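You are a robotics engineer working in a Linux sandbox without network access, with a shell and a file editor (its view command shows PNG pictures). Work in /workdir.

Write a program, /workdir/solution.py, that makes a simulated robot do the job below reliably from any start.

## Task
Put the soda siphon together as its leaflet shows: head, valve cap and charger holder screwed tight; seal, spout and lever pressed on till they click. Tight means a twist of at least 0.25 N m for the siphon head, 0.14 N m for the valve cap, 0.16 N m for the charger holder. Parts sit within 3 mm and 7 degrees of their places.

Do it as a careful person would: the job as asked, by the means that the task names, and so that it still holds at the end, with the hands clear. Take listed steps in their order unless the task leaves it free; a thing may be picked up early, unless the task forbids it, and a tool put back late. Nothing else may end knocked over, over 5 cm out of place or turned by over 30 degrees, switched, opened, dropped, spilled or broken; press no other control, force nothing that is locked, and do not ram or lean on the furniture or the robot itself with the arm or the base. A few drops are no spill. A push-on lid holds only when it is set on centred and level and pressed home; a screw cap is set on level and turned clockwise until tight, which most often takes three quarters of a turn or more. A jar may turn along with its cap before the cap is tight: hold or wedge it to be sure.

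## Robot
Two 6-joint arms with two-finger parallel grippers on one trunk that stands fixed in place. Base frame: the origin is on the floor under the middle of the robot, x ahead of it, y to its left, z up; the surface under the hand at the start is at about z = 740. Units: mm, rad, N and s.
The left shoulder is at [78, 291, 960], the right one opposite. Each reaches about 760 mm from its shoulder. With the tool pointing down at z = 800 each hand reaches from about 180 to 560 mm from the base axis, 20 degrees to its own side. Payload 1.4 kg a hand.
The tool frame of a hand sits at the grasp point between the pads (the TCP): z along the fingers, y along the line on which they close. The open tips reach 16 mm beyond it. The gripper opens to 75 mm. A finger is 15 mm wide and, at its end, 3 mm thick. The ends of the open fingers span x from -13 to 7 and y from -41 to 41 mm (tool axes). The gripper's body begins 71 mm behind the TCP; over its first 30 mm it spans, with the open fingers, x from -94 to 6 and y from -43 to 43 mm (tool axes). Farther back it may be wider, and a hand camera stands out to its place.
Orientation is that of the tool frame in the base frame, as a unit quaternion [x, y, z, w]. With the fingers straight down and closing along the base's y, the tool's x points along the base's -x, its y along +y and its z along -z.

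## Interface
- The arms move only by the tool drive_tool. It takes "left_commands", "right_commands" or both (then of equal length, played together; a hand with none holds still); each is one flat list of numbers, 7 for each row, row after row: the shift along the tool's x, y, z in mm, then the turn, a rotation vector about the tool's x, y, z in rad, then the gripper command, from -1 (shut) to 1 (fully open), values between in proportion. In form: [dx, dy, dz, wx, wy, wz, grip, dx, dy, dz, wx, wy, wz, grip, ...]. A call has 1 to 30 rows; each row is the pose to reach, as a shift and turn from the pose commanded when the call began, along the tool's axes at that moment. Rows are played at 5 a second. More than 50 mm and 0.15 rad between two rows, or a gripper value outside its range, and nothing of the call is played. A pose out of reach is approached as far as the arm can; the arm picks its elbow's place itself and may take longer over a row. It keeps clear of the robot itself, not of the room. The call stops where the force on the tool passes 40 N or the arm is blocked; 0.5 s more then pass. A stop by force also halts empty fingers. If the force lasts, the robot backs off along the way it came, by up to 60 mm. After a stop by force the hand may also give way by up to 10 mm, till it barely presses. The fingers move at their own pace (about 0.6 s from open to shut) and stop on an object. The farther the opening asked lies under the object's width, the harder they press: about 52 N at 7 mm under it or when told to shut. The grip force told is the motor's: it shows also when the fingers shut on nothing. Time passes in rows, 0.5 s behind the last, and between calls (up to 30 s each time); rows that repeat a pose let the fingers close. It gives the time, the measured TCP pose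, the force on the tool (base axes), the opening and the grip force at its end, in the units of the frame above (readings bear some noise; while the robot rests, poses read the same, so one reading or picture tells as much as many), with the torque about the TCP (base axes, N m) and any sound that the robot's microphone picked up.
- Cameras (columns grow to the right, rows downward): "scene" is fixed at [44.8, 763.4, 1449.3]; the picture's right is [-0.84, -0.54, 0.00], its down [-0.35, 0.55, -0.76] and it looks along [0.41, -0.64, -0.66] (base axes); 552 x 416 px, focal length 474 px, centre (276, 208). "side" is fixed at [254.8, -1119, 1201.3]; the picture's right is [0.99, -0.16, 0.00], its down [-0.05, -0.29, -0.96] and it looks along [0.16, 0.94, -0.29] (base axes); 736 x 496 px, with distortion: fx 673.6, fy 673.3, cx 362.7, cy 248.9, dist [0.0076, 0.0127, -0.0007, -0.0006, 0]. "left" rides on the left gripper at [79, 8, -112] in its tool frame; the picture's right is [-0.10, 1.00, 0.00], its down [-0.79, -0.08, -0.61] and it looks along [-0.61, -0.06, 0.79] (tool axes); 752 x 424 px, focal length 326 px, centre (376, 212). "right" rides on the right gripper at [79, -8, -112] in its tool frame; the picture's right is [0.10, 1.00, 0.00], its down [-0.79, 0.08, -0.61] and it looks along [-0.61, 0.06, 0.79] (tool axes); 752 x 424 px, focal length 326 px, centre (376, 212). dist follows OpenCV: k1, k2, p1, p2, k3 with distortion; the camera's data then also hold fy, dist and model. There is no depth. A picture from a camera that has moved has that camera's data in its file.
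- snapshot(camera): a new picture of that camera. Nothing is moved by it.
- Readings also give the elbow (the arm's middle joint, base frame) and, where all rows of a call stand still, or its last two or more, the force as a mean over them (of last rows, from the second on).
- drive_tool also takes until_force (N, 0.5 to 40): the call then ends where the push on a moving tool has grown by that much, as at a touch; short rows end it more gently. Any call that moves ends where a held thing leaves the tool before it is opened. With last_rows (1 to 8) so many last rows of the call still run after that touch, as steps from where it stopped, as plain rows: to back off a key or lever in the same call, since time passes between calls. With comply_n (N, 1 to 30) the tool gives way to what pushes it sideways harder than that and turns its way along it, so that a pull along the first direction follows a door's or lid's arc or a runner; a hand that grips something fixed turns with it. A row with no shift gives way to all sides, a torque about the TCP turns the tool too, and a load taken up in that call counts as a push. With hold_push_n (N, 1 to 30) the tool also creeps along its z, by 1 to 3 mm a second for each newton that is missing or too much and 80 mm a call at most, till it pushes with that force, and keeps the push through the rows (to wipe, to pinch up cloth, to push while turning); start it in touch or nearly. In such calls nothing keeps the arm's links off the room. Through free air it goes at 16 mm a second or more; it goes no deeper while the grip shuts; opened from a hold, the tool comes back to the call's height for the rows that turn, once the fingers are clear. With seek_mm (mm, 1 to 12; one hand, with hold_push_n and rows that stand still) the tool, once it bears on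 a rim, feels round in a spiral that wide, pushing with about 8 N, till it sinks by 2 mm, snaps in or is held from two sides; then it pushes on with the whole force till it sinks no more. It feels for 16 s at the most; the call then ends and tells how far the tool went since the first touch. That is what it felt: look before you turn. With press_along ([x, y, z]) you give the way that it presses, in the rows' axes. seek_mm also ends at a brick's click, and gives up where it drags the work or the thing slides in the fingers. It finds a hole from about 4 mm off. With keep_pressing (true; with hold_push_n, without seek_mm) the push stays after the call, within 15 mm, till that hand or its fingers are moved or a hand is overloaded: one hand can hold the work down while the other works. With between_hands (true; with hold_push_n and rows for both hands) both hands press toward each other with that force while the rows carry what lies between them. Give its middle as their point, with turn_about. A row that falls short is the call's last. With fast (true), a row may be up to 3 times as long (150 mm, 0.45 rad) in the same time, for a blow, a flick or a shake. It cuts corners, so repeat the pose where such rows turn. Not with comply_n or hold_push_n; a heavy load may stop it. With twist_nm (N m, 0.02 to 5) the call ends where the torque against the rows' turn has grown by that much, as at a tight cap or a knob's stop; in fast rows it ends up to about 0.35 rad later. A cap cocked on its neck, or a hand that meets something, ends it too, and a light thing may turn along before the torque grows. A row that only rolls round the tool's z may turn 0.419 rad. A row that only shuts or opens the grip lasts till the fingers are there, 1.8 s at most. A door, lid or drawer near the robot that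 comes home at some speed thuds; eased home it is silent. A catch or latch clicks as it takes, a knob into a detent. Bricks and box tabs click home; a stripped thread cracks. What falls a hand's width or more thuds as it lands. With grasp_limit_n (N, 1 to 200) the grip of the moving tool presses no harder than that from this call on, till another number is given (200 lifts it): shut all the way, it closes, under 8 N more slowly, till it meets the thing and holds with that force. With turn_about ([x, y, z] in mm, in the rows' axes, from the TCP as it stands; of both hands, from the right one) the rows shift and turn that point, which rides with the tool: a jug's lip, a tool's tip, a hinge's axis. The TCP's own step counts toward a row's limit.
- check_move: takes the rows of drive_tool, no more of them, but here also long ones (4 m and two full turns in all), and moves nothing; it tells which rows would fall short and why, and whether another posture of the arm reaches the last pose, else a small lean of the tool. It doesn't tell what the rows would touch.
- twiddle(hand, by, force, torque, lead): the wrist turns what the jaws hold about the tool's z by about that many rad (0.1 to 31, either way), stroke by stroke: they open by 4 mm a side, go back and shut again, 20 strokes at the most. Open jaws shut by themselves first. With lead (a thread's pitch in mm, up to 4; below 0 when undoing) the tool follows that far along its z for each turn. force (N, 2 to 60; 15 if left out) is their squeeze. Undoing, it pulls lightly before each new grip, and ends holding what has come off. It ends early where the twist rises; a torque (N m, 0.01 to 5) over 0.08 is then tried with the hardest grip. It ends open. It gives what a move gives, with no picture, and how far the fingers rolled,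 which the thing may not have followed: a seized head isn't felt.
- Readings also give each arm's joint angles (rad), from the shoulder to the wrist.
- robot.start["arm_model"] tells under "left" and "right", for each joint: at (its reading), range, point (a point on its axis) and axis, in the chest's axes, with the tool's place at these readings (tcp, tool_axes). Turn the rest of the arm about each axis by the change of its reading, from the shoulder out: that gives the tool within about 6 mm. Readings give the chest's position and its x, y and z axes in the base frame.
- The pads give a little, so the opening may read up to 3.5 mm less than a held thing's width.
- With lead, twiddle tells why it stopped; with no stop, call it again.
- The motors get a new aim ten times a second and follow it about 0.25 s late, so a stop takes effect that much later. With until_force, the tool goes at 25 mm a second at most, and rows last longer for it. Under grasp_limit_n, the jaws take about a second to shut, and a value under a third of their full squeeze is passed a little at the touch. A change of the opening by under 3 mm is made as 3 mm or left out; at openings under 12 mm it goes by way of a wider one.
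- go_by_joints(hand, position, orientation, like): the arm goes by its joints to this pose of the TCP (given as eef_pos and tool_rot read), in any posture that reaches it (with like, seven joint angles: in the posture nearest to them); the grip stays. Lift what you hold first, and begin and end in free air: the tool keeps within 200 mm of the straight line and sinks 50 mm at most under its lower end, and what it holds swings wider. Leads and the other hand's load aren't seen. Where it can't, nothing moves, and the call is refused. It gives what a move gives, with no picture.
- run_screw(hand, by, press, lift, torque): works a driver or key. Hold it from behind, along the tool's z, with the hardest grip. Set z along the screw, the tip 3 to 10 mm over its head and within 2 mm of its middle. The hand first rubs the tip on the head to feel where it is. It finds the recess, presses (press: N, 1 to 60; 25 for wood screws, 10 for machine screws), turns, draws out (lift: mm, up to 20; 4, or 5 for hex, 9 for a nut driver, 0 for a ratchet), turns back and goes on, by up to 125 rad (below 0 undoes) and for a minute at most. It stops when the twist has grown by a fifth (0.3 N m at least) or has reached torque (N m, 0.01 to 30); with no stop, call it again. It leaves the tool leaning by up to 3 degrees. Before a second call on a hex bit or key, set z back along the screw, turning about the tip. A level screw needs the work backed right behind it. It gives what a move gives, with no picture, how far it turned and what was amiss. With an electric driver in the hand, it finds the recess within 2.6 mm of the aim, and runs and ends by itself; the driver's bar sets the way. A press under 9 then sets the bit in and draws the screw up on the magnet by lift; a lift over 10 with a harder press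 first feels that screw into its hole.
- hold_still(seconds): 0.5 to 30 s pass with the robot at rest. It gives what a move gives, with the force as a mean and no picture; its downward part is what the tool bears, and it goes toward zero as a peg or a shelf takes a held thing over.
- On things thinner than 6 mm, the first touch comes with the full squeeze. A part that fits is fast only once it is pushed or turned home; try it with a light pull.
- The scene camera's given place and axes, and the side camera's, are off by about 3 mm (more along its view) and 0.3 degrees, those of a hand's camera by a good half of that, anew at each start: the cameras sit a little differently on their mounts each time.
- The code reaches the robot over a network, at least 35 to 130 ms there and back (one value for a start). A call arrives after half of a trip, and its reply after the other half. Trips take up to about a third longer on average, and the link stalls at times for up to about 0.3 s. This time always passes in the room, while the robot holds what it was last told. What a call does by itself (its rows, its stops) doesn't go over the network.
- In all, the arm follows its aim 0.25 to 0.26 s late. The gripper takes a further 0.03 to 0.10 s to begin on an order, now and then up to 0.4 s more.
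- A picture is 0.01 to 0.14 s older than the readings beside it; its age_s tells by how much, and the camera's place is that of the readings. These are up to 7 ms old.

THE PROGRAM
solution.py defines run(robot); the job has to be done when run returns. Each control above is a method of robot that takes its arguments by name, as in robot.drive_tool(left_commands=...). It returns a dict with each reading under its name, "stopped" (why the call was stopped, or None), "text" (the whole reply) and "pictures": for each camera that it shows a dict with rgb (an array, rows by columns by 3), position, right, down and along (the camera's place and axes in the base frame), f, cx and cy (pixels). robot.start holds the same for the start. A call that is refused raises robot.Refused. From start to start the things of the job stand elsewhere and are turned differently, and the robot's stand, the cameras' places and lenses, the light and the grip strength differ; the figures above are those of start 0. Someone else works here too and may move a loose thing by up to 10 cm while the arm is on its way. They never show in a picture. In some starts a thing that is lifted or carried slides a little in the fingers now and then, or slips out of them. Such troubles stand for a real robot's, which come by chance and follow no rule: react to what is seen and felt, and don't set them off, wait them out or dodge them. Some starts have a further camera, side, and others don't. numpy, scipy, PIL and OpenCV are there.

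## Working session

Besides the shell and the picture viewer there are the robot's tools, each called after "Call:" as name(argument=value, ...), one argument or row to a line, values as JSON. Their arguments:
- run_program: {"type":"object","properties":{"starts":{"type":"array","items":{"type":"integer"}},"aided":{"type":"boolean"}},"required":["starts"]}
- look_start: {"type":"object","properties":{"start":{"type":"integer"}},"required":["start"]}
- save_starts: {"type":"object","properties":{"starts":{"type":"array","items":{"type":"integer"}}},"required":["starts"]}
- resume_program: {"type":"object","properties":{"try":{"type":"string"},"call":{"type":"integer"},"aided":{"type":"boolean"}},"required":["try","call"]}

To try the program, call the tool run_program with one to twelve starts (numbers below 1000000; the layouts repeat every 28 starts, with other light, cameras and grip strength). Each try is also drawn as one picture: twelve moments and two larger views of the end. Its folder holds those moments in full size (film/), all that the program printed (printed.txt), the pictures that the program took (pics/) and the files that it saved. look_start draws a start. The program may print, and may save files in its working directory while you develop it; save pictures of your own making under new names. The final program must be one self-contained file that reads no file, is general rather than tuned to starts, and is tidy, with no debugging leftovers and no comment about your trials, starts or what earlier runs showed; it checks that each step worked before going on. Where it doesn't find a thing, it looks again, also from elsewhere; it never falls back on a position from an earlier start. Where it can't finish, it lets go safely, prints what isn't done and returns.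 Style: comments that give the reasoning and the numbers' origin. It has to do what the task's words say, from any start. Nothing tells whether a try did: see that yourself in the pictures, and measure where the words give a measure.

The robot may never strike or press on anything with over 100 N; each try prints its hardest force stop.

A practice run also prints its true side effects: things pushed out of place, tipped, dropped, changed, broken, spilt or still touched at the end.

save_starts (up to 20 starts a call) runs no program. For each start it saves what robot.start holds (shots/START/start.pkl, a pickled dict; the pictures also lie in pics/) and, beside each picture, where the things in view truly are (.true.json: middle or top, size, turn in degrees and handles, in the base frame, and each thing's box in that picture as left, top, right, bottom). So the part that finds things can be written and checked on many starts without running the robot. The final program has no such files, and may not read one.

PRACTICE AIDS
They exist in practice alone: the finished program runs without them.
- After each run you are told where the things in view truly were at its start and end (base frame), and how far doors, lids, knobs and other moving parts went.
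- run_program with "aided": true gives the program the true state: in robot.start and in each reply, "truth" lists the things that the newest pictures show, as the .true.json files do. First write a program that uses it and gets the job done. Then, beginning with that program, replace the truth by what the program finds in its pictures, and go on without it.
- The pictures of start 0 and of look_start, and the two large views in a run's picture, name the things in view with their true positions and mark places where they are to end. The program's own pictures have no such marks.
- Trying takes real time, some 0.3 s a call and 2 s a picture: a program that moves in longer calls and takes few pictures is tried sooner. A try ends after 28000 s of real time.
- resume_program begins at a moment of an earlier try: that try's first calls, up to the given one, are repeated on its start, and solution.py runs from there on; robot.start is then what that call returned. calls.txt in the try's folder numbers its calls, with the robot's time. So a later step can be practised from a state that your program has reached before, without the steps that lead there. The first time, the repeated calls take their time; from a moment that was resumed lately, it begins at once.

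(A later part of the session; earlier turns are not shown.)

```bash
cd /workdir && cat src/a_geometry.py src/b_parts.py src/c_arm.py
```

```text
import functools
import itertools
import math
from dataclasses import dataclass

import cv2
import numpy as np
from scipy.sparse.csgraph import dijkstra
from scipy.spatial import ConvexHull, cKDTree
from scipy.spatial.transform import Rotation


# ---------------------------------------------------------------------------
# Poses: 4 x 4 matrices, in mm
# ---------------------------------------------------------------------------

UP = np.array([0.0, 0.0, 1.0])
TABLE = 740.0  # height of the table, from the task


def unit(v):
    return v / np.linalg.norm(v, axis=-1, keepdims=True)


def rot(vector):
    """Rotation matrix of a rotation vector."""
    return cv2.Rodrigues(np.asarray(vector, float))[0]


def rotvec(R):
    return cv2.Rodrigues(np.ascontiguousarray(R[:3, :3]))[0].ravel()


def pose(p=(0, 0, 0), R=None):
    T = np.eye(4)
    T[:3, 3] = p
    if R is not None:
        T[:3, :3] = R[:3, :3]
    return T


def turn(axis, degrees):
    """A turn about the x, y or z axis, as a pose."""
    c, s = math.cos(math.radians(degrees)), math.sin(math.radians(degrees))
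    i, j = {"x": (1, 2), "y": (2, 0), "z": (0, 1)}[axis]
    T = np.eye(4)
    T[i, i], T[i, j], T[j, i], T[j, j] = c, -s, s, c
    return T


def shift(x=0.0, y=0.0, z=0.0):
    return pose((x, y, z))


def inv(T):
    return pose(-T[:3, :3].T @ T[:3, 3], T[:3, :3].T)


def apply(T, points):
    return np.asarray(points, float) @ T[:3, :3].T + T[:3, 3]


def nudge(T, d):
    """T shifted by d[:3] and turned about its own origin by d[3:], in the outer axes."""
    return pose(T[:3, 3] + d[:3], rot(d[3:]) @ T[:3, :3])


def gap(A, B):
    """The six numbers d for which nudge(A, d) is B."""
    return np.r_[B[:3, 3] - A[:3, 3], rotvec(B[:3, :3] @ A[:3, :3].T)]


def adjoint(T):
    """Carries a twist (shift, turn) given in the frame T to one about the outer origin."""
    (x, y, z), R = T[:3, 3], T[:3, :3]
    A = np.zeros((6, 6))
    A[:3, :3] = A[3:, 3:] = R
    A[:3, 3:] = np.array([[0, -z, y], [z, 0, -x], [-y, x, 0]]) @ R
    return A


def moved(T, twist):
    """T moved by a twist given in its own frame."""
    return T @ pose(twist[:3], rot(twist[3:]))


def blend(A, B, share):
    return nudge(A, gap(A, B) * share)


def angle(u, v):
    """Degrees between two directions."""
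    return math.degrees(math.atan2(np.linalg.norm(np.cross(u, v)), np.dot(u, v)))


def swing(u, v):
    """The least rotation that takes direction u to direction v."""
    axis = np.cross(u, v)
    if np.linalg.norm(axis) < 1e-9:
        axis = np.cross(u, (0.6, 0.8, 0.0) if abs(u[2]) > 0.5 else UP)
    return rot(unit(axis) * math.radians(angle(u, v)))


def heading(v):
    return math.degrees(math.atan2(v[1], v[0]))


def wrap(degrees):
    return (degrees + 180) % 360 - 180


# ---------------------------------------------------------------------------
# Shapes: unions of turned profiles and convex blocks
# ---------------------------------------------------------------------------

class Lathe:
    """A profile of (radius, height) corners turned about an axis; it runs from below, outward, up."""

    def __init__(self, colour, profile, at=(0, 0, 0), axis=UP, creases=True):
        self.colour, self.profile = colour, np.array(profile, float)
        self.frame = pose(at, swing(UP, unit(np.array(axis, float))))
        self.size = math.hypot(2 * self.profile[:, 0].max(), np.ptp(self.profile[:, 1]))
        step = np.diff(self.profile, axis=0)
        slope = np.arctan2(step[:, 1], step[:, 0])
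        bend = np.abs(wrap(np.degrees(slope - np.roll(slope, 1))))
        # Corners that bend by under 50 degrees are shaded smoothly and show only in the outline.
        self.rings = [(*c, step[i - 1], step[i], creases and bend[i] > 50)
                      for i, c in enumerate(self.profile[:-1]) if c[0] > 0]

    def cast(self, eye, rays):
        """Distance along each ray to the first of the cone faces."""
        eye = (eye - self.frame[:3, 3]) @ self.frame[:3, :3]
        rays = rays @ self.frame[:3, :3]
        (r0, z0), (dr, dz) = self.profile[:-1].T, np.diff(self.profile, axis=0).T
        oo, od, rise = eye[:2] @ eye[:2], (rays[:, :2] @ eye[:2])[:, None], rays[:, 2:]
        dd = 1 - rise ** 2
        a, b = dz * r0 + dr * (eye[2] - z0), dr * rise
        best = np.full(len(rays), np.inf)
        with np.errstate(invalid="ignore", divide="ignore"):
            root = np.abs(dz) * np.sqrt(dz ** 2 * (od ** 2 - dd * oo) + dd * a * a - 2 * a * b * od + b * b * oo)
            for sign in (-1, 1):
                t = (a * b - dz ** 2 * od + sign * root) / (dz ** 2 * dd - b * b)
                r, z = np.sqrt(oo + t * (2 * od + t * dd)) - r0, eye[2] + t * rise - z0
                along = (r * dr + z * dz) / (dr ** 2 + dz ** 2)
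                hit = (t > 0) & (along >= 0) & (along <= 1) & (np.abs(r * dz - z * dr) < 0.01)
                best = np.minimum(best, np.where(hit, t, np.inf).min(axis=1))
        return best

    def edges(self, eye, step):
        """Points and tangents of the rings and of the outline as seen from the eye."""
        eye = (eye - self.frame[:3, 3]) @ self.frame[:3, :3]
        found = [np.zeros((6, 0))]
        for r, z, before, after, crease in self.rings:
            count = min(max(int(2 * np.pi * r / step), 8), 72)
            a = np.arange(count) * (2 * np.pi / count)
            c, s = np.cos(a), np.sin(a)
            out, up = eye[0] * c + eye[1] * s - r, eye[2] - z
            outline = (before[1] * out - before[0] * up) * (after[1] * out - after[0] * up) < 0
            found.append(np.array([r * c, r * s, 0 * a + z, -s, c, 0 * a])[:, outline | crease])
        for (r0, z0), (dr, dz) in zip(self.profile, np.diff(self.profile, axis=0)):
            reach, a, length = dz * math.hypot(eye[0], eye[1]), dz * r0 + dr * (eye[2] - z0), math.hypot(dr, dz)
            if reach > abs(a):
                count = min(max(int(length / step), 1), 40)
                share = (np.arange(count) + 0.5) / count
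                for sign in (-1, 1):
                    at = math.atan2(eye[1], eye[0]) + sign * math.acos(a / reach)
                    c, s, r, one = math.cos(at), math.sin(at), r0 + share * dr, np.full(count, 1 / length)
                    found.append(np.array([r * c, r * s, z0 + share * dz, dr * c * one, dr * s * one, dz * one]))
        found = np.hstack(found).T
        return apply(self.frame, found[:, :3]), found[:, 3:] @ self.frame[:3, :3].T

    def skin(self, step):
        """Points all over the surface, at most a step apart."""
        points = []
        for a, b in zip(self.profile, self.profile[1:]):
            for r, z in np.linspace(a, b, int(np.linalg.norm(b - a) / step) + 1, endpoint=False):
                at = np.linspace(0, 2 * np.pi, int(2 * np.pi * r / step) + 3, endpoint=False)
                points.append(np.c_[r * np.cos(at), r * np.sin(at), 0 * at + z])
        return apply(self.frame, np.vstack(points))


class Block:
    """The convex hull of some corners."""

    def __init__(self, colour, corners):
        hull = ConvexHull(np.array(corners, float))
        self.colour, self.corners, self.facets = colour, hull.points, hull.simplices
        self.planes, self.size = np.unique(hull.equations.round(5), axis=0), np.linalg.norm(np.ptp(hull.points, axis=0))
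        sides = [(hull.points[np.delete(facet, k)], hull.equations[[i, j]])
                 for i, facet in enumerate(hull.simplices) for k, j in enumerate(hull.neighbors[i])
                 if i < j and hull.equations[i, :3] @ hull.equations[j, :3] < 0.9999]
        self.ends, self.faces = (np.array(column) for column in zip(*sides))

    def cast(self, eye, rays):
        facing = rays @ self.planes[:, :3].T
        with np.errstate(invalid="ignore", divide="ignore"):
            t = -(self.planes @ np.r_[eye, 1]) / facing
        enter, leave = np.where(facing < 0, t, 0).max(axis=1), np.where(facing >= 0, t, np.inf).min(axis=1)
        return np.where((enter > 0) & (enter <= leave), enter, np.inf)

    def edges(self, eye, step):
        outline = (self.faces[..., :3] @ eye + self.faces[..., 3]).prod(axis=1) < 0
        sharp = self.faces[..., :3].prod(axis=1).sum(axis=1) < 0.6
        starts, ways = self.ends[:, 0], self.ends[:, 1] - self.ends[:, 0]
        counts = np.minimum(np.linalg.norm(ways, axis=1) / step, 40).astype(int) * (outline | sharp)
        side = np.repeat(np.arange(len(counts)), counts)
        share = (np.arange(len(side)) - (np.cumsum(counts) - counts)[side] + 0.5) / counts[side]
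        return starts[side] + share[:, None] * ways[side], unit(ways[side])

    def skin(self, step):
        points = []
        for a, b, c in self.corners[self.facets]:
            n = int(max(np.linalg.norm(b - a), np.linalg.norm(c - a), np.linalg.norm(c - b)) / step) + 1
            i, j = np.triu_indices(n + 1)
            points.append(a + i[:, None] / n * (b - a) + (n - j)[:, None] / n * (c - a))
        return np.vstack(points)


def box(colour, x, y, z):
    return Block(colour, [(a, b, c) for a in x for b in y for c in z])


def ring(colour, inner, outer, low, high, at=(0, 0, 0)):
    return Lathe(colour, [(inner, low), (outer, low), (outer, high), (inner, high)] + [(inner, low)] * int(inner > 0), at)


def thinned(points, step):
    """One point of each cell of a grid."""
    return points[np.unique(np.floor(points / step), axis=0, return_index=True)[1]]


class Shape:
    def __init__(self, *solids, step=5.0):
        self.solids = solids
        points = np.vstack([s.skin(step) for s in solids])
        self.skin = np.vstack([thinned(points, step * 0.7), thinned(points[ConvexHull(points).vertices], step * 0.4)])
        self.middle = (points.min(axis=0) + points.max(axis=0)) / 2
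        self.radius = np.linalg.norm(self.skin - self.middle, axis=1).max() + 1

    def cast(self, T, eye, rays):
        """For rays from the eye to this shape at pose T: the distance to it, and its colour there."""
        eye, rays = (eye - T[:3, 3]) @ T[:3, :3], rays @ T[:3, :3]
        depth, colour = np.full(len(rays), np.inf), np.zeros(len(rays), int)
        to = self.middle - eye
        near = np.flatnonzero(to @ to - np.maximum(rays @ to, 0) ** 2 < self.radius ** 2)
        if len(near):
            t = np.array([s.cast(eye, rays[near]) for s in self.solids])
            depth[near] = t.min(axis=0)
            colour[near] = np.array([s.colour for s in self.solids])[t.argmin(axis=0)] * np.isfinite(depth[near])
        return depth, colour

    def edges(self, T, eye, step):
        """Edge points and tangents in the shape's own frame, hidden ones included; sparser on large solids."""
        found = [s.edges((eye - T[:3, 3]) @ T[:3, :3], max(step, s.size / 36)) for s in self.solids]
        return np.vstack([p for p, _ in found]), np.vstack([t for _, t in found])


class Assembly:
    """Several (shape, pose) bodies that show in a picture as one shape."""

    def __init__(self, bodies):
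        self.bodies, self.solids = bodies, [solid for shape, _ in bodies for solid in shape.solids]
        self.middle = np.mean([apply(at, shape.middle) for shape, at in bodies], axis=0)

    def cast(self, T, eye, rays):
        return cast([(shape, T @ at) for shape, at in self.bodies], eye, rays)

    def edges(self, T, eye, step):
        found = [(at, *shape.edges(T @ at, eye, step)) for shape, at in self.bodies]
        return np.vstack([apply(at, p) for at, p, _ in found]), np.vstack([t @ at[:3, :3].T for at, _, t in found])


def cast(bodies, eye, rays):
    """Distance and colour of the nearest of some (shape, pose) bodies along each ray."""
    depth, colour = np.full(len(rays), np.inf), np.zeros(len(rays), int)
    for shape, T in bodies:
        d, c = shape.cast(T, eye, rays)
        colour = np.where(d < depth, c, colour)
        depth = np.minimum(d, depth)
    return depth, colour


# ---------------------------------------------------------------------------
# The parts. Each is drawn upright as it is fitted, its origin at the middle of its lower end.
# Sizes (mm) were measured by fitting these outlines to close pictures from several sides.
# ---------------------------------------------------------------------------

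NOTHING, BLUE, RED, ORANGE, YELLOW, BRASS, GREEN, BLACK, WHITE, SLATE, METAL, THREAD, WOOD, PAPER, ROBOT = range(15)


def tube(colour, radius, a, b):
    """A round rod from a to b."""
    length = math.dist(a, b)
    return Lathe(colour, [(0, 0), (radius, 0), (radius, length), (0, length)], a, np.subtract(b, a), creases=False)


def head_arm(degrees, length, half_width, rounding):
    """One of the three flat arms of the head, with rounded corners at its end."""
    plan = [(10, half_width)] + [(length - rounding * (1 - math.cos(a)), half_width - rounding * (1 - math.sin(a)))
                                 for a in np.radians([0, 30, 60, 90])]
    corners = [(x, side * y, z) for x, y in plan for side in (-1, 1) for z in (27.2, 37.95)]
    return Block(GREEN, apply(turn("z", degrees), corners))


def head_pin(at):
    return Lathe(BRASS, [(0, 38), (3.8, 38), (3.8, 47.5), (2.8, 50), (0, 50)], at)


INLET, SPOUT_PIN, LEVER_PIN = (51.2, 0, 0), (-37.9, 0, 0), (0, 32.5, 0)
SPOUT_PATH = [(0, 0, 20), (0, 0, 26.2), (4.9, 0, 31.8), (29, 0, 32.6), (47, 0, 7.9)]

SHAPES = {
    "bottle": Shape(ring(BLACK, 0, 44.5, 0, 12),
                    Lathe(METAL, [(0, 1), (43.7, 1), *[(17 + 26.7 * math.cos(a), 122 + 36 * math.sin(a))
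                                                       for a in np.radians(range(0, 91, 15))], (0, 158)], creases=False),
                    ring(METAL, 12.8, 17.1, 158, 171), ring(THREAD, 12.8, 17.1, 171, 185), step=7),
    "collar": Shape(ring(BLUE, 18.6, 28, 0, 9)),
    "sleeve": Shape(Lathe(WHITE, [(8.8, 0), (12.3, 0), (12.3, 55.9), (17.4, 55.9), (17.4, 59), (8.8, 59), (8.8, 0)])),
    "riser": Shape(Lathe(YELLOW, [(0, 0), (3.9, 0), (3.9, 158), (8.2, 169.7), (15.8, 169.7), (15.8, 172.9),
                                  (4, 172.9), (4, 180), (0, 180)])),
    "gasket": Shape(ring(RED, 5.8, 17, 0, 6)),
    "head": Shape(Lathe(GREEN, [(0, 26), (18, 26), (18, 0), (23.2, 0), (23.2, 38), (0, 38)]),
                  ring(BRASS, 6.7, 11.2, 38, 62), ring(BRASS, 9.9, 13.4, 38, 47.2, INLET),
                  head_pin(SPOUT_PIN), head_pin(LEVER_PIN),
                  head_arm(0, 64.3, 13.9, 7), head_arm(180, 48.6, 11.3, 5), head_arm(90, 40.7, 8.6, 6), step=4),
    "piston": Shape(Lathe(BRASS, [(0, 0), (6.3, 0), (6.3, 6.7), (2.4, 6.7), (2.4, 33), (1.8, 36), (0, 36)]), step=3),
    "spring": Shape(ring(METAL, 4.5, 5.8, 0, 13), step=3),
    "cap": Shape(Lathe(BLACK, [(12, 0), (16, 0), (16, 15), (3.3, 15), (3.3, 12.5), (12, 12.5), (12, 0)]), step=4),
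    "spout": Shape(Lathe(METAL, [(0, 14), (4, 14), (4, 0), (7.7, 0), (7.7, 20), (0, 20)]),
                   *[tube(METAL, 4.2, a, b) for a, b in zip(SPOUT_PATH, SPOUT_PATH[1:])], step=4),
    "seal": Shape(ring(ORANGE, 4.3, 9.5, 0, 9.7), step=3),
    "charger": Shape(Lathe(SLATE, [(0, 0), (4.2, 0), (4.2, 9.8), (8.9, 18), (8.9, 55.6), (7.4, 61), (4.4, 64),
                                   (0, 64)]), step=4),
    "holder": Shape(Lathe(GREEN, [(0, 69), (11.2, 68.9), (11.2, 12), (14.2, 11.9), (14.2, 0), (17.3, 0), (17.3, 12.3),
                                  (14.8, 12.4), (14.8, 68), (10, 73), (0, 73)])),
    "lever": Shape(Lathe(BLACK, [(0, 14), (4, 14), (4, 0), (7.9, 0), (7.9, 44), (0, 44)]),
                   Block(BLACK, [(x, side * w, z) for x, w in ((0, 7), (73, 10.3), (77, 6.2))
                                 for side in (-1, 1) for z in (37.4, 43.8)]), step=4),
    # Not parts, but in the way: the draining block, and the A3 leaflet that leans back by 27 degrees.
    "block": Shape(box(WOOD, (-90, 90), (-28, 28), (0, 38)), step=8),
    "leaflet": Shape(Block(PAPER, [(x + d, y, z) for x, z in ((0, 0), (134, 265)) for d in (0, 2) for y in (-210, 210)]),
                     step=14),
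}

ROUND = set(SHAPES) - {"head", "spout", "lever", "block", "leaflet"}

# How each may rest on the table, as its turn about its x axis; the usual way first. The odd angles
# are those of a part lying on its wide end and its narrow one.
RESTS = {
    "bottle": [0], "collar": [0], "sleeve": [0, 84.8, 180], "riser": [86], "gasket": [0], "head": [0],
    "piston": [0, 98.4], "spring": [0, 90], "cap": [0, 180, 90], "spout": [92, -92], "seal": [0, 90],
    "charger": [0, 90], "holder": [92.6, 0], "lever": [90, -90], "block": [0], "leaflet": [0],
}

# The rests in which a part may be set down on its way: it stays put, and can be taken up again.
SETTLED = {name: RESTS[name] if name in ("spout", "lever") else RESTS[name][:1] for name in RESTS} | {
    "sleeve": [0, 84.8], "charger": [90], "holder": [92.6, 0], "cap": [0, 90], "piston": [0, 98.4]}


def resting(name, tilt, x, y, degrees):
    """The pose of a thing on the table with its middle over (x, y)."""
    T = turn("z", degrees) @ turn("x", tilt)
    middle = apply(T, SHAPES[name].middle)
    return shift(x - middle[0], y - middle[1], TABLE - apply(T, SHAPES[name].skin)[:, 2].min()) @ T


# ---------------------------------------------------------------------------
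# The arms. Link lengths and joint ranges are those of robot.start["arm_model"].
# ---------------------------------------------------------------------------

SIDE = {"left": 1, "right": -1}
OTHER = {"left": "right", "right": "left"}
UPPER_ARM, FOREARM, FOREARM_BEND, WRIST = 264.0, math.hypot(245, 60), math.atan2(60, 245), 74.0
WRIST_TO_TCP = np.array([44.0, 0.0, 166.3])
JOINT_LOW = np.array([-2.583, -1.536, 0.035, -1.536, 0.035, -2.059])
JOINT_HIGH = np.array([3.019, 2.059, 3.054, 1.536, 3.107, 2.059])
DOWN = np.diag([-1.0, 1.0, -1.0, 1.0])  # fingers straight down, camera on the robot's side
OPEN = 75.0


def shoulder(hand):
    return np.array([60.0, 300.0 * SIDE[hand], 960.0])


def chain(hand, q):
    """The tool's pose, and a point and the axis of each joint."""
    side = SIDE[hand]
    q1, q2, q3, q4, q5, q6 = np.degrees(q)
    one = pose(shoulder(hand)) @ turn("z", -side * q1)
    two = one @ shift(x=20) @ turn("y", q2)
    three = two @ shift(z=UPPER_ARM) @ turn("y", q3 - 90)
    four = three @ shift(245, 0, 60) @ turn("y", q4 - 90)
    five = four @ shift(z=-WRIST) @ turn("x", side * (q5 - 90))
    points = np.array([T[:3, 3] for T in (one, two, three, four, five, five)])
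    axes = np.array([-side * UP, one[:3, 1], one[:3, 1], one[:3, 1], side * four[:3, 0], side * five[:3, 2]])
    return five @ turn("z", side * q6) @ DOWN @ pose(WRIST_TO_TCP), points, axes


def joints(hand, T):
    """The joint angles for a tool pose, or for an array of them. Out of reach, the elbow passes its limit."""
    side = SIDE[hand]
    x, y, z = np.moveaxis(T[..., :3, 3] - T[..., :3, :3] @ WRIST_TO_TCP - shoulder(hand), -1, 0)
    bearing = np.arctan2(y, x)
    c, s, M = np.cos(bearing), np.sin(bearing), np.moveaxis(T @ DOWN, (-2, -1), (0, 1))
    ahead, across = c * M[0] + s * M[1], c * M[1] - s * M[0]
    pitch, lean = np.arctan2(ahead[2], M[2, 2]), np.arcsin(np.clip(-across[2], -1, 1))
    out, up = np.hypot(x, y) - 20 + WRIST * np.sin(pitch), z + WRIST * np.cos(pitch)
    cosine = (out ** 2 + up ** 2 - UPPER_ARM ** 2 - FOREARM ** 2) / (2 * UPPER_ARM * FOREARM)
    elbow = np.arccos(np.clip(cosine, -1, 1)) - 2 * np.maximum(cosine - 1, 0)
    q2 = np.arctan2(out, up) - np.arctan2(FOREARM * np.sin(elbow), UPPER_ARM + FOREARM * np.cos(elbow))
    q3 = elbow + FOREARM_BEND
    return np.stack([-side * bearing, q2, q3, pitch - q2 - q3 + np.pi, np.pi / 2 + side * lean,
                     side * np.arctan2(across[0], across[1])], axis=-1)


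def leeway(q):
    """How far (rad) a posture is from a joint's limit or from the straight arm; below zero beyond."""
    return np.minimum(np.minimum(q - JOINT_LOW, JOINT_HIGH - q).min(axis=-1), (q[..., 2] - FOREARM_BEND) / 2)


# N m per rad by which each joint is commanded beyond where it stands, measured by pressing on the table.
# The two large joints are set lower than that, for what the links give besides.
STIFFNESS = np.array([400, 260, 220, 14, 12.5, 9])


def leading(hand, T, force):
    """The pose to command so that the fingertips, held at T, push with a force."""
    if not force.any():
        return T
    q = joints(hand, T)
    _, points, axes = chain(hand, q)
    return chain(hand, q + np.cross(axes, apply(T, (0, 0, 12)) - points) @ force / 1000 / STIFFNESS)[0]


# One sigma of each joint's offset (rad), and of the shoulder's place (mm) and tilt (rad).
OFFSETS, SHOULDER_ERROR = np.array([0.01, 0.012, 0.02, 0.03, 0.03, 0.03]), np.array([7, 2, 2, 0.003, 0.01, 0.003])
# The joints give under the gripper's weight by about so many rad for each 100 mm of its lever, give or take half.
SAG, SAG_TERMS = np.array([0, 0.0025, 0.003, 0.012, 0.012, 0.012]), slice(30, 36)


def error_terms(hand, q):
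    """The ways in which the tool may truly lie off its reading: twists about the base origin, one sigma each.

    The sizes come from comparing pictures with readings in many postures: every joint has an offset
    of 1 to 2 degrees and a smaller share that grows with its angle, the wrist sags under the
    gripper, and the shoulder may sit up to a centimetre off.
    """
    T, points, axes = chain(hand, q)
    spins = np.hstack([np.cross(points, axes), axes])
    swung = q - (0, 0.5, 1.5, 0.8, 1.57, 0)
    weight = np.cross(apply(T, (-30, 0, -100)) - points, -UP) / 100
    sag = (weight * axes).sum(axis=1)
    factors = [OFFSETS, 0.008 * np.sin(swung), 0.008 * (1 - np.cos(swung)), 0.002 * np.sin(2 * swung),
               sag * SAG / 2]
    terms = [spins * f[:, None] for f in factors]
    terms.insert(1, adjoint(pose(shoulder(hand))).T * SHOULDER_ERROR[:, None])
    terms.append(adjoint(T).T * np.array([1, 1, 1, 0.002, 0.002, 0.002])[:, None])
    return np.vstack(terms).T


def camera_mount(hand):
    """Where the hand's camera sits in the tool frame, from the task."""
    s = SIDE[hand]
    right, along = unit(np.array([-0.0965 * s, 0.9953, 0.0008 * s])), unit(np.array([-0.6096, -0.0598 * s, 0.7905]))
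    down = unit(np.cross(along, right))
    return pose((79.3, 8 * s, -112.2), np.c_[np.cross(down, along), down, along])


# A finger's sections as (z, x of its back, thickness), measured in pictures; its front lies at x = 6.
FINGER_SECTIONS = [(16, -3.4, 1.9), (8.8, -11.7, 3.8), (-12.3, -26.6, 7.5), (-38, -43.9, 18.3), (-54, -64, 25),
                   (-71, -94, 25)]


def finger_blocks(side):
    def section(z, back, thick):
        return [(6, 0, z), (6, side * thick, z), (back, 0, z), (back, side * min(thick, 3), z)]
    return [Block(ROBOT, section(*a) + section(*b)) for a, b in zip(FINGER_SECTIONS, FINGER_SECTIONS[1:])]


def palm_solids(hand):
    """The gripper's body, its motors, and the camera on its stalk, as the other hand's camera shows them."""
    return [box(ROBOT, (-100, 8), (-48, 48), (-92, -68)), ring(ROBOT, 0, 31, -200, -92, (-44, 0, 0)),
            box(ROBOT, (-14, 75), (-12, 12), (-130, -120)),
            Block(ROBOT, apply(camera_mount(hand), box(ROBOT, (-15, 15), (-15, 15), (-28, -1)).corners))]


FINGERS = {side: Shape(*finger_blocks(side), step=3) for side in (-1, 1)}
FINGERTIPS = {side: Shape(*finger_blocks(side)[:3]) for side in (-1, 1)}
PALMS = {hand: Shape(*palm_solids(hand), step=10) for hand in SIDE}

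# The plate that carries the arms, the mast and the shoulders, as check_move feels them.
TRUNK = Shape(box(ROBOT, (-20, 150), (-460, 460), (780, 848)), box(ROBOT, (-20, 45), (-70, 70), (848, 1400)),
              *[ring(ROBOT, 0, 50, 848, 1000, shoulder(hand) * (1, 1, 0)) for hand in SIDE], step=14)


def gripper(hand, T, opening):
    """The (shape, pose) bodies of a hand."""
    return [(FINGERS[side], T @ shift(y=side * opening / 2)) for side in (-1, 1)] + [(PALMS[hand], T)]


def limbs(hand, q):
    """Middles and radii of balls that cover the forearm, the wrist and the motor that stands out from it."""
    _, points, axes = chain(hand, q)
    return (np.vstack([np.linspace(points[2], points[3], 7), points[4] + np.outer((0, 40, 75), SIDE[hand] * axes[4])]),
            np.r_[np.linspace(75, 42, 7), 40, 42, 44])
```

```bash
cd /workdir && cat src/d_belief.py src/e_pictures.py
```

```text
# ---------------------------------------------------------------------------
# What is known: one Kalman filter over the errors of both arms and the poses of all things
# ---------------------------------------------------------------------------

def sigmas(mm, degrees):
    """Six standard deviations of a twist, from one or three each for shift and turn."""
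    return np.r_[np.broadcast_to(mm, 3), np.radians(np.broadcast_to(degrees, 3))]


# What error_terms leaves unexplained: about a millimetre, alike in postures within half a radian.
DRIFT, DRIFT_SPAN = sigmas(0.9, 0.2), 0.8


class Belief:
    """A tree of frames. Each hangs on a parent (None is the table) and has six error states, a twist in itself.

    Every picture ties a camera to the things it shows, so the arms' errors are learnt as the job goes
    on, and the pose of a held part against its seat ends up far better known than either alone.
    """

    def __init__(self):
        self.parent, self.local, self.index = {}, {}, {}
        self.read, self.q, self.terms, self.errors = {}, {}, {}, {}
        self.P = np.zeros((0, 0))
        for hand in SIDE:
            count = error_terms(hand, JOINT_LOW).shape[1]
            self.errors[hand] = np.zeros(count)
            self.errors[hand][SAG_TERMS] = 2
            self.reserve(hand + " arm", np.eye(count))
            self.add(hand, hand + " arm", pose(), np.diag(DRIFT ** 2))
            self.add(hand + " eye", hand, camera_mount(hand), np.diag(sigmas(1.7, 0.2) ** 2))

    def reserve(self, name, spread):
        if name not in self.index:
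            self.index[name] = slice(len(self.P), len(self.P) + len(spread))
            self.P = np.pad(self.P, (0, len(spread)))
        own = self.index[name]
        self.P[own, :] = self.P[:, own] = 0
        self.P[own, own] = spread

    def add(self, name, parent, local, spread):
        self.parent[name], self.local[name] = parent, local
        self.reserve(name, spread)

    def things(self):
        return [name for name in self.parent if name in SHAPES]

    def root(self, name):
        """The hand that carries a thing, or the lowest thing of its stack."""
        while name not in SIDE and self.parent[name]:
            name = self.parent[name]
        return name

    def note(self, hand, T, q):
        """Takes in a reading of an arm."""
        if hand in self.q:
            keep, own = math.exp(-np.linalg.norm(q - self.q[hand]) / DRIFT_SPAN), self.index[hand]
            self.local[hand] = blend(pose(), self.local[hand], keep)
            self.P[own, :] *= keep
            self.P[:, own] *= keep
            self.P[own, own] += np.diag(DRIFT ** 2) * (1 - keep ** 2)
        self.read[hand], self.q[hand], self.terms[hand] = T, q, error_terms(hand, q)

    def corrected(self, hand, T, terms):
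        shift_, turn_ = np.split(terms @ self.errors[hand], 2)
        return nudge(T, np.r_[shift_ + np.cross(turn_, T[:3, 3]), turn_])

    def reading_for(self, hand, goal):
        """What the arm will read when its tool truly is at the goal."""
        T = goal
        for _ in range(3):
            true = self.corrected(hand, T, error_terms(hand, joints(hand, T))) @ self.local[hand]
            T = nudge(T, gap(true, goal))
        return T

    def posture(self, hand, T):
        """Nearly the joint angles for one true pose or many: only the two largest kinds of error are allowed for."""
        errors = self.errors[hand]
        return joints(hand, pose(-errors[6:9] * SHOULDER_ERROR[:3]) @ T) - errors[:6] * OFFSETS

    def pose(self, name):
        if name is None:
            return pose()
        if name.endswith(" arm"):
            hand = name.split()[0]
            return self.corrected(hand, self.read[hand], self.terms[hand])
        return self.pose(self.parent[name]) @ self.local[name]

    def jacobian(self, name):
        """From the error states to the frame's twist about the base origin."""
        J = np.zeros((6, len(self.P)))
        while name and not name.endswith(" arm"):
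            J[:, self.index[name]] = adjoint(self.pose(name))
            name = self.parent[name]
        if name:
            J[:, self.index[name]] = self.terms[name.split()[0]]
        return J

    def relative(self, name, other, frame=None):
        """From the error states to a frame's twist against another, told in the given frame or its own."""
        return adjoint(inv(self.pose(name) if frame is None else frame)) @ (self.jacobian(name) - self.jacobian(other))

    def spread(self, name, other, frame=None):
        H = self.relative(name, other, frame)
        return H @ self.P @ H.T

    def learn(self, H, information, pull):
        """Takes in a measurement of H times the errors, given as its information matrix and vector."""
        PH = self.P @ H.T
        gain = PH @ np.linalg.inv(np.eye(len(H)) + information @ H @ PH)
        self.P -= gain @ information @ PH.T
        self.P = (self.P + self.P.T) / 2
        change = gain @ pull
        for name in self.parent:
            self.local[name] = moved(self.local[name], change[self.index[name]])
        for hand in SIDE:
            self.errors[hand] += change[self.index[hand + " arm"]]

    def loosen(self, name, noise, frame=None):
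        """Admits that a frame may have moved, by six sigmas told in the given frame or its own."""
        A = np.eye(6) if frame is None else adjoint(inv(self.pose(name)) @ frame)
        self.P[self.index[name], self.index[name]] += A @ np.diag(noise ** 2) @ A.T

    def hang(self, name, parent, T, frame, kept, noise):
        """Hangs a thing on a new parent at pose T. Its errors along the kept axes of a frame stay, the others end."""
        rows = adjoint(inv(T) @ frame) @ np.diag(kept) @ self.relative(name, parent, frame)
        own, across = self.index[name], rows @ self.P
        itself = across @ rows.T
        self.P[own, :], self.P[:, own] = across, across.T
        self.P[own, own] = itself
        self.parent[name], self.local[name] = parent, inv(self.pose(parent)) @ T
        self.loosen(name, noise, frame)


# ---------------------------------------------------------------------------
# Pictures: colours, and fitting a shape's edges to them
# ---------------------------------------------------------------------------

# Ranges of hue (degrees), saturation and brightness, with the table taken as white of brightness 1.
# They hold some 90 % of each colour's pixels in ten lightings. Metal and white have no colour to go by.
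COLOURS = {
    BLUE: ((208, 232), (0.38, 1), (0.2, 9)), RED: ((-10, 12), (0.45, 1), (0.35, 9)),
    ORANGE: ((14, 34), (0.48, 1), (0.38, 9)), BRASS: ((30, 70), (0.35, 1), (0.15, 1.25)),
    YELLOW: ((38, 62), (0.38, 1), (0.45, 9)), WOOD: ((26, 46), (0.28, 0.7), (0.4, 9)),
    GREEN: ((120, 178), (0.22, 1), (0.12, 9)), BLACK: ((-60, 300), (0, 0.35), (0, 0.58)),
    SLATE: ((180, 240), (0.07, 0.4), (0.3, 1.15)),
}


def sample(image, uv):
    uv = uv.astype(np.float32)
    return cv2.remap(image, uv[..., 0], uv[..., 1], cv2.INTER_LINEAR, borderMode=cv2.BORDER_REPLICATE)


class Picture:
    def __init__(self, data, T):
        self.rgb, self.T = data["rgb"], T
        self.focus, self.centre = data["f"], np.array([data["cx"], data["cy"]]) - 0.5
        self.size = np.array(self.rgb.shape[1::-1])
        self.smooth = cv2.GaussianBlur(self.rgb.astype(np.float32), (0, 0), 0.6)
        # Edge strength (saturating) times the cosine and sine of twice the edge's direction: summed along
        # an outline it is high for the right edges and averages out in clutter. Hue counts more than brightness.
        grey = self.smooth.mean(axis=2, keepdims=True)
        mixed = grey + 2 * (self.smooth - grey)
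        du, dv = cv2.Sobel(mixed, cv2.CV_32F, 1, 0) / 8, cv2.Sobel(mixed, cv2.CV_32F, 0, 1) / 8
        uu, vv, uv = (du * du).mean(axis=2), (dv * dv).mean(axis=2), (du * dv).mean(axis=2)
        weak = (0.025 * (cv2.blur(grey, (7, 7)) + 30)) ** 2
        self.directions = cv2.GaussianBlur(np.dstack([uu - vv, 2 * uv]) / (uu + vv + weak)[..., None], (0, 0), 0.8)
        self.steep = uu + vv > weak
        self.colours, self.vivid, self.pale, self.bare = {}, None, None, None

    def balance(self, white):
        """Sorts the pixels by colour, given that of the table."""
        hsv = cv2.cvtColor(self.smooth / np.float32(white), cv2.COLOR_RGB2HSV)
        hsv[..., 0] = (hsv[..., 0] + 60) % 360 - 60
        # In a shadow wider than any part, brightness counts against that of the shaded table.
        hsv[..., 2] /= np.clip(cv2.morphologyEx(hsv[..., 2], cv2.MORPH_CLOSE, np.ones((91, 91))), 0.15, 1)
        for colour, ranges in COLOURS.items():
            self.colours[colour] = cv2.inRange(hsv, *np.array(ranges, float).T.copy()) // 255
        self.vivid = hsv[..., 1] > 0.5
        self.pale = (hsv[..., 1] < 0.22) & (hsv[..., 2] > 0.4)
        self.bare = self.pale & ~self.steep

    @property
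    def eye(self):
        return self.T[:3, 3]

    def project(self, points):
        seen = (points - self.eye) @ self.T[:3, :3]
        return self.centre + self.focus * seen[..., :2] / np.maximum(seen[..., 2:], 1)

    def rays(self, uv):
        return unit(np.c_[(uv - self.centre) / self.focus, np.ones(len(uv))]) @ self.T[:3, :3].T

    def inside(self, uv, margin=3):
        return ((uv > margin) & (uv < self.size - 1 - margin)).all(axis=-1)

    def on_plane(self, uv, height):
        """Where pixels meet a level plane; far away if they look above it."""
        rays = self.rays(uv)
        return self.eye + rays * (height - self.eye[2]) / np.minimum(rays[:, 2:], -1e-3)

    def motion(self, T, points):
        """How the pixels of a body's points move with a twist in its frame: points x 2 x 6."""
        to_eye = inv(self.T) @ T
        seen = apply(to_eye, points)
        along = (np.eye(3)[:2] - (seen[:, :2] / seen[:, 2:])[..., None] * UP) @ to_eye[:3, :3]
        along *= self.focus / seen[:, 2:, None]
        return np.concatenate([along, np.cross(points[:, None], along)], axis=2)

    def find_edges(self, uv, normals, reach):
        """For each point the way along its normal to the likeliest edge within reach, and a weight."""
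        steps = np.arange(-reach - 1, reach + 1.01, 0.5)
        line = uv[:, None] + steps[:, None] * normals[:, None]
        profile = sum(sample(self.smooth, line + k * normals[:, None, ::-1] * (-1, 1)) for k in (-1, 0, 1)) / 3
        change = profile[:, 2:] - profile[:, :-2]
        strength = np.sqrt(change.mean(axis=2) ** 2 + 4 * change.var(axis=2)) / (profile.mean(axis=(1, 2))[:, None] + 30)
        before, at, after, steps = strength[:, :-2], strength[:, 1:-1], strength[:, 2:], steps[2:-2]
        score = np.sqrt(at) * np.exp(-(steps / reach) ** 2) * ((at > before) & (at >= after))
        best = np.arange(len(uv)), score.argmax(axis=1)
        way = steps[best[1]] + 0.25 * (before - after)[best] / np.minimum((before - 2 * at + after)[best], -1e-6)
        weight = np.clip((at[best] - 0.012) / 0.04, 0, 1) * (score[best] > 0)
        return np.where(weight > 0, way, 0), weight


class Outline:
    """The edges of a body that a picture should show, with the body's colour to either side of each."""

    def __init__(self, picture, shape, T, others):
        pixel = max(np.linalg.norm(apply(T, shape.middle) - picture.eye), 60) / picture.focus
        points, tangents = shape.edges(T, picture.eye, 2.5 * pixel)
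        world = apply(T, points)
        uv = picture.project(world)
        ahead = picture.project(world + 0.1 * tangents @ T[:3, :3].T) - uv
        normals = unit(ahead[:, ::-1] * (-1, 1) + 1e-12)
        keep = picture.inside(uv) & (np.linalg.norm(ahead, axis=1) > 0.02 / pixel)
        points, uv, normals, far = points[keep], uv[keep], normals[keep], np.linalg.norm(world[keep] - picture.eye, axis=1)
        rays = picture.rays(np.vstack([uv, uv - 1.5 * normals, uv + 1.5 * normals, uv - 4 * normals, uv + 4 * normals]))
        depth, colour = (a.reshape(3, -1) for a in shape.cast(T, picture.eye, rays[:3 * len(uv)]))
        behind, _ = cast(others, picture.eye, rays)
        behind = behind.reshape(5, -1)
        own = depth[0] > far - 0.3
        # Where two solids meet flush there is no edge, and the gripper's creases aren't modelled.
        with np.errstate(invalid="ignore"):
            flush = (colour[1] == colour[2]) & ((np.abs(depth[1] + depth[2] - 2 * far) < 0.4 * pixel) | (colour[1] == ROBOT))
        own &= ~flush & (colour[1:].max(axis=0) > 0)
        keep = own & (behind.min(axis=0) > far - 1.5)
        if (colour == WHITE).any():  # white on a burnt-out table has no edge to show
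            keep &= sum(sample(picture.smooth, (uv + k * normals)[None])[0].max(axis=1) < 247 for k in (-2, 2)) > 0
        self.shown = keep.sum() / max(own.sum(), 1) * len(uv) / max(len(world), 1)
        self.points, self.uv, self.normals = points[keep], uv[keep], normals[keep]
        self.sides = (colour[1:] * (depth[1:] < behind[1:3])).T[keep]
        self.outward = (self.sides[:, 0] > 0) * 1.0 - (self.sides[:, 1] > 0)
        self.weight = np.where(self.sides[:, 0] == self.sides[:, 1], 0.5, 1.0)

    def __len__(self):
        return len(self.points)


def agreement(picture, outline, uv, reach):
    """Edge and colour agreement (each up to 1) of an outline at these pixels, for all shifts within reach."""
    def summed(image, at, weights):
        at = np.round(at).astype(int)
        low, span = at.min(axis=0), 2 * reach + 1
        patch = cv2.warpAffine(image, np.c_[np.eye(2), reach - low], tuple((np.ptp(at, axis=0) + span).tolist()),
                               flags=cv2.INTER_NEAREST).astype(np.float32)
        u, v = (at - low).T
        windows = np.lib.stride_tricks.sliding_window_view(patch, (span, span), axis=(0, 1))[v, u]
        return np.tensordot(weights.astype(np.float32), windows, weights.ndim)

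    (nu, nv), share = outline.normals.T, outline.weight / outline.weight.sum()
    edges = summed(picture.directions, uv, np.c_[nu * nu - nv * nv, 2 * nu * nv] * share[:, None])
    colours = np.zeros_like(edges)
    beside = uv[:, None] + outline.normals[:, None] * np.array([-1.5, 1.5])[:, None]
    for colour in set(outline.sides.ravel()) & set(picture.colours):
        within = outline.sides == colour
        without = ~within & within[:, ::-1]
        weights = (within - without * within.sum() / max(without.sum(), 1)) / np.count_nonzero(outline.sides)
        colours += summed(picture.colours[colour], (beside + without[..., None] * (beside - uv[:, None]))[within | without],
                          weights[within | without])
    return edges, colours


class Fit:
    """The pose near T at which a shape best matches a picture, given the spread of its twist against the camera."""

    def __init__(self, picture, shape, T, spread, others):
        self.picture, self.shape, self.start, self.others = picture, shape, T, others
        values, vectors = np.linalg.eigh(spread)
        self.root = vectors * np.sqrt(np.maximum(values, 1e-12))
        self.T, self.off, self.edges, self.colour = T, np.zeros(6), 0.0, 0.0
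        self.tinted = all(solid.colour in COLOURS for solid in shape.solids)
        self.outline = Outline(picture, shape, T, others)
        if len(self.outline) >= 8:
            self.search()
            self.refine()

    def at(self, off):
        """The pose for an offset told in sigmas."""
        return moved(self.start, self.root @ off)

    def search(self):
        """Tries all likely shifts in the picture, for a few of the likely turns and sizes."""
        motion = self.picture.motion(self.start, self.outline.points) @ self.root
        slide = motion.mean(axis=0)
        _, sizes, ways = np.linalg.svd(slide)
        reach = int(min(3 * sizes[0] + 1, 70))
        _, bends, modes = np.linalg.svd((motion @ ways[2:].T).reshape(-1, 4) / math.sqrt(len(motion)), full_matrices=False)
        counts = np.minimum((bends[:2] * 1.2).astype(int), (6, 2))
        to_off = slide.T @ np.linalg.inv(slide @ slide.T + 0.1 * np.eye(2))
        offs = np.dstack(np.mgrid[-reach:reach + 1, -reach:reach + 1][::-1]) @ to_off.T
        best = -np.inf
        for steps in np.ndindex(*(2 * counts + 1)):
            bend = (steps - counts) / (counts + 0.5) * 2.7 @ modes[:2] @ ways[2:]
            uv = self.picture.project(apply(self.at(bend), self.outline.points))
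            score = sum(agreement(self.picture, self.outline, uv, reach)) - 0.012 * ((offs + bend) ** 2).sum(axis=2)
            if score.max() > best:
                best, self.off = score.max(), bend + offs[np.unravel_index(score.argmax(), score.shape)]

    def refine(self):
        """Robust least squares on the edges nearby. Leaves the measurement as information and pull."""
        picture, nuisance = self.picture, np.zeros(3)
        for step, reach in enumerate((3.5, 3, 2.5, 2, 1.5, 1.5)):
            self.T = self.at(self.off)
            if step in (0, 3):
                self.outline = outline = Outline(picture, self.shape, self.T, self.others)
                if len(outline) < 8:
                    return
            # Blur and light widen an outline by some 0.25 px and shift it by some 0.1 px, all its points alike.
            extra = np.c_[0.25 * outline.outward, 0.1 * outline.normals]
            uv = picture.project(apply(self.T, outline.points)) + outline.normals * (extra @ nuisance)[:, None]
            way, found = picture.find_edges(uv, outline.normals, reach)
            # Neighbouring points err alike, so an outline counts as 40 points of 0.3 px at the most.
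            weight = outline.weight * found / (1 + (2.5 * way / reach) ** 2) ** 2 * min(1, 40 / len(uv)) / 0.3 ** 2
            J = np.c_[(picture.motion(self.T, outline.points) * outline.normals[..., None]).sum(axis=1), extra]
            A = J.T @ (J * weight[:, None])
            b = J.T @ (weight * way) + A @ np.r_[self.root @ self.off, nuisance]
            out = A[:6, 6:] @ np.linalg.inv(A[6:, 6:] + np.eye(3))
            self.information, self.pull = A[:6, :6] - out @ A[6:, :6], b[:6] - out @ b[6:]
            self.off = np.linalg.solve(self.root.T @ self.information @ self.root + np.eye(6), self.root.T @ self.pull)
            nuisance = np.linalg.solve(A[6:, 6:] + np.eye(3), b[6:] - A[6:, :6] @ self.root @ self.off)
        self.T = self.at(self.off)
        self.edges = np.average(found * (np.abs(way) < 0.9), weights=outline.weight)
        self.colour = float(agreement(picture, outline, uv, 0)[1][0, 0])

    def apart(self):
        """The share of bare table just outside the outline."""
        outline = self.outline
        around = (outline.uv + 4 * outline.normals * outline.outward[:, None])[outline.outward != 0]
        around = around[np.isinf(self.shape.cast(self.T, self.picture.eye, self.picture.rays(around))[0])]
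        u, v = np.clip(around, 0, self.picture.size - 1).astype(int).T
        return self.picture.bare[v, u].sum() / max(len(u), 1)
```

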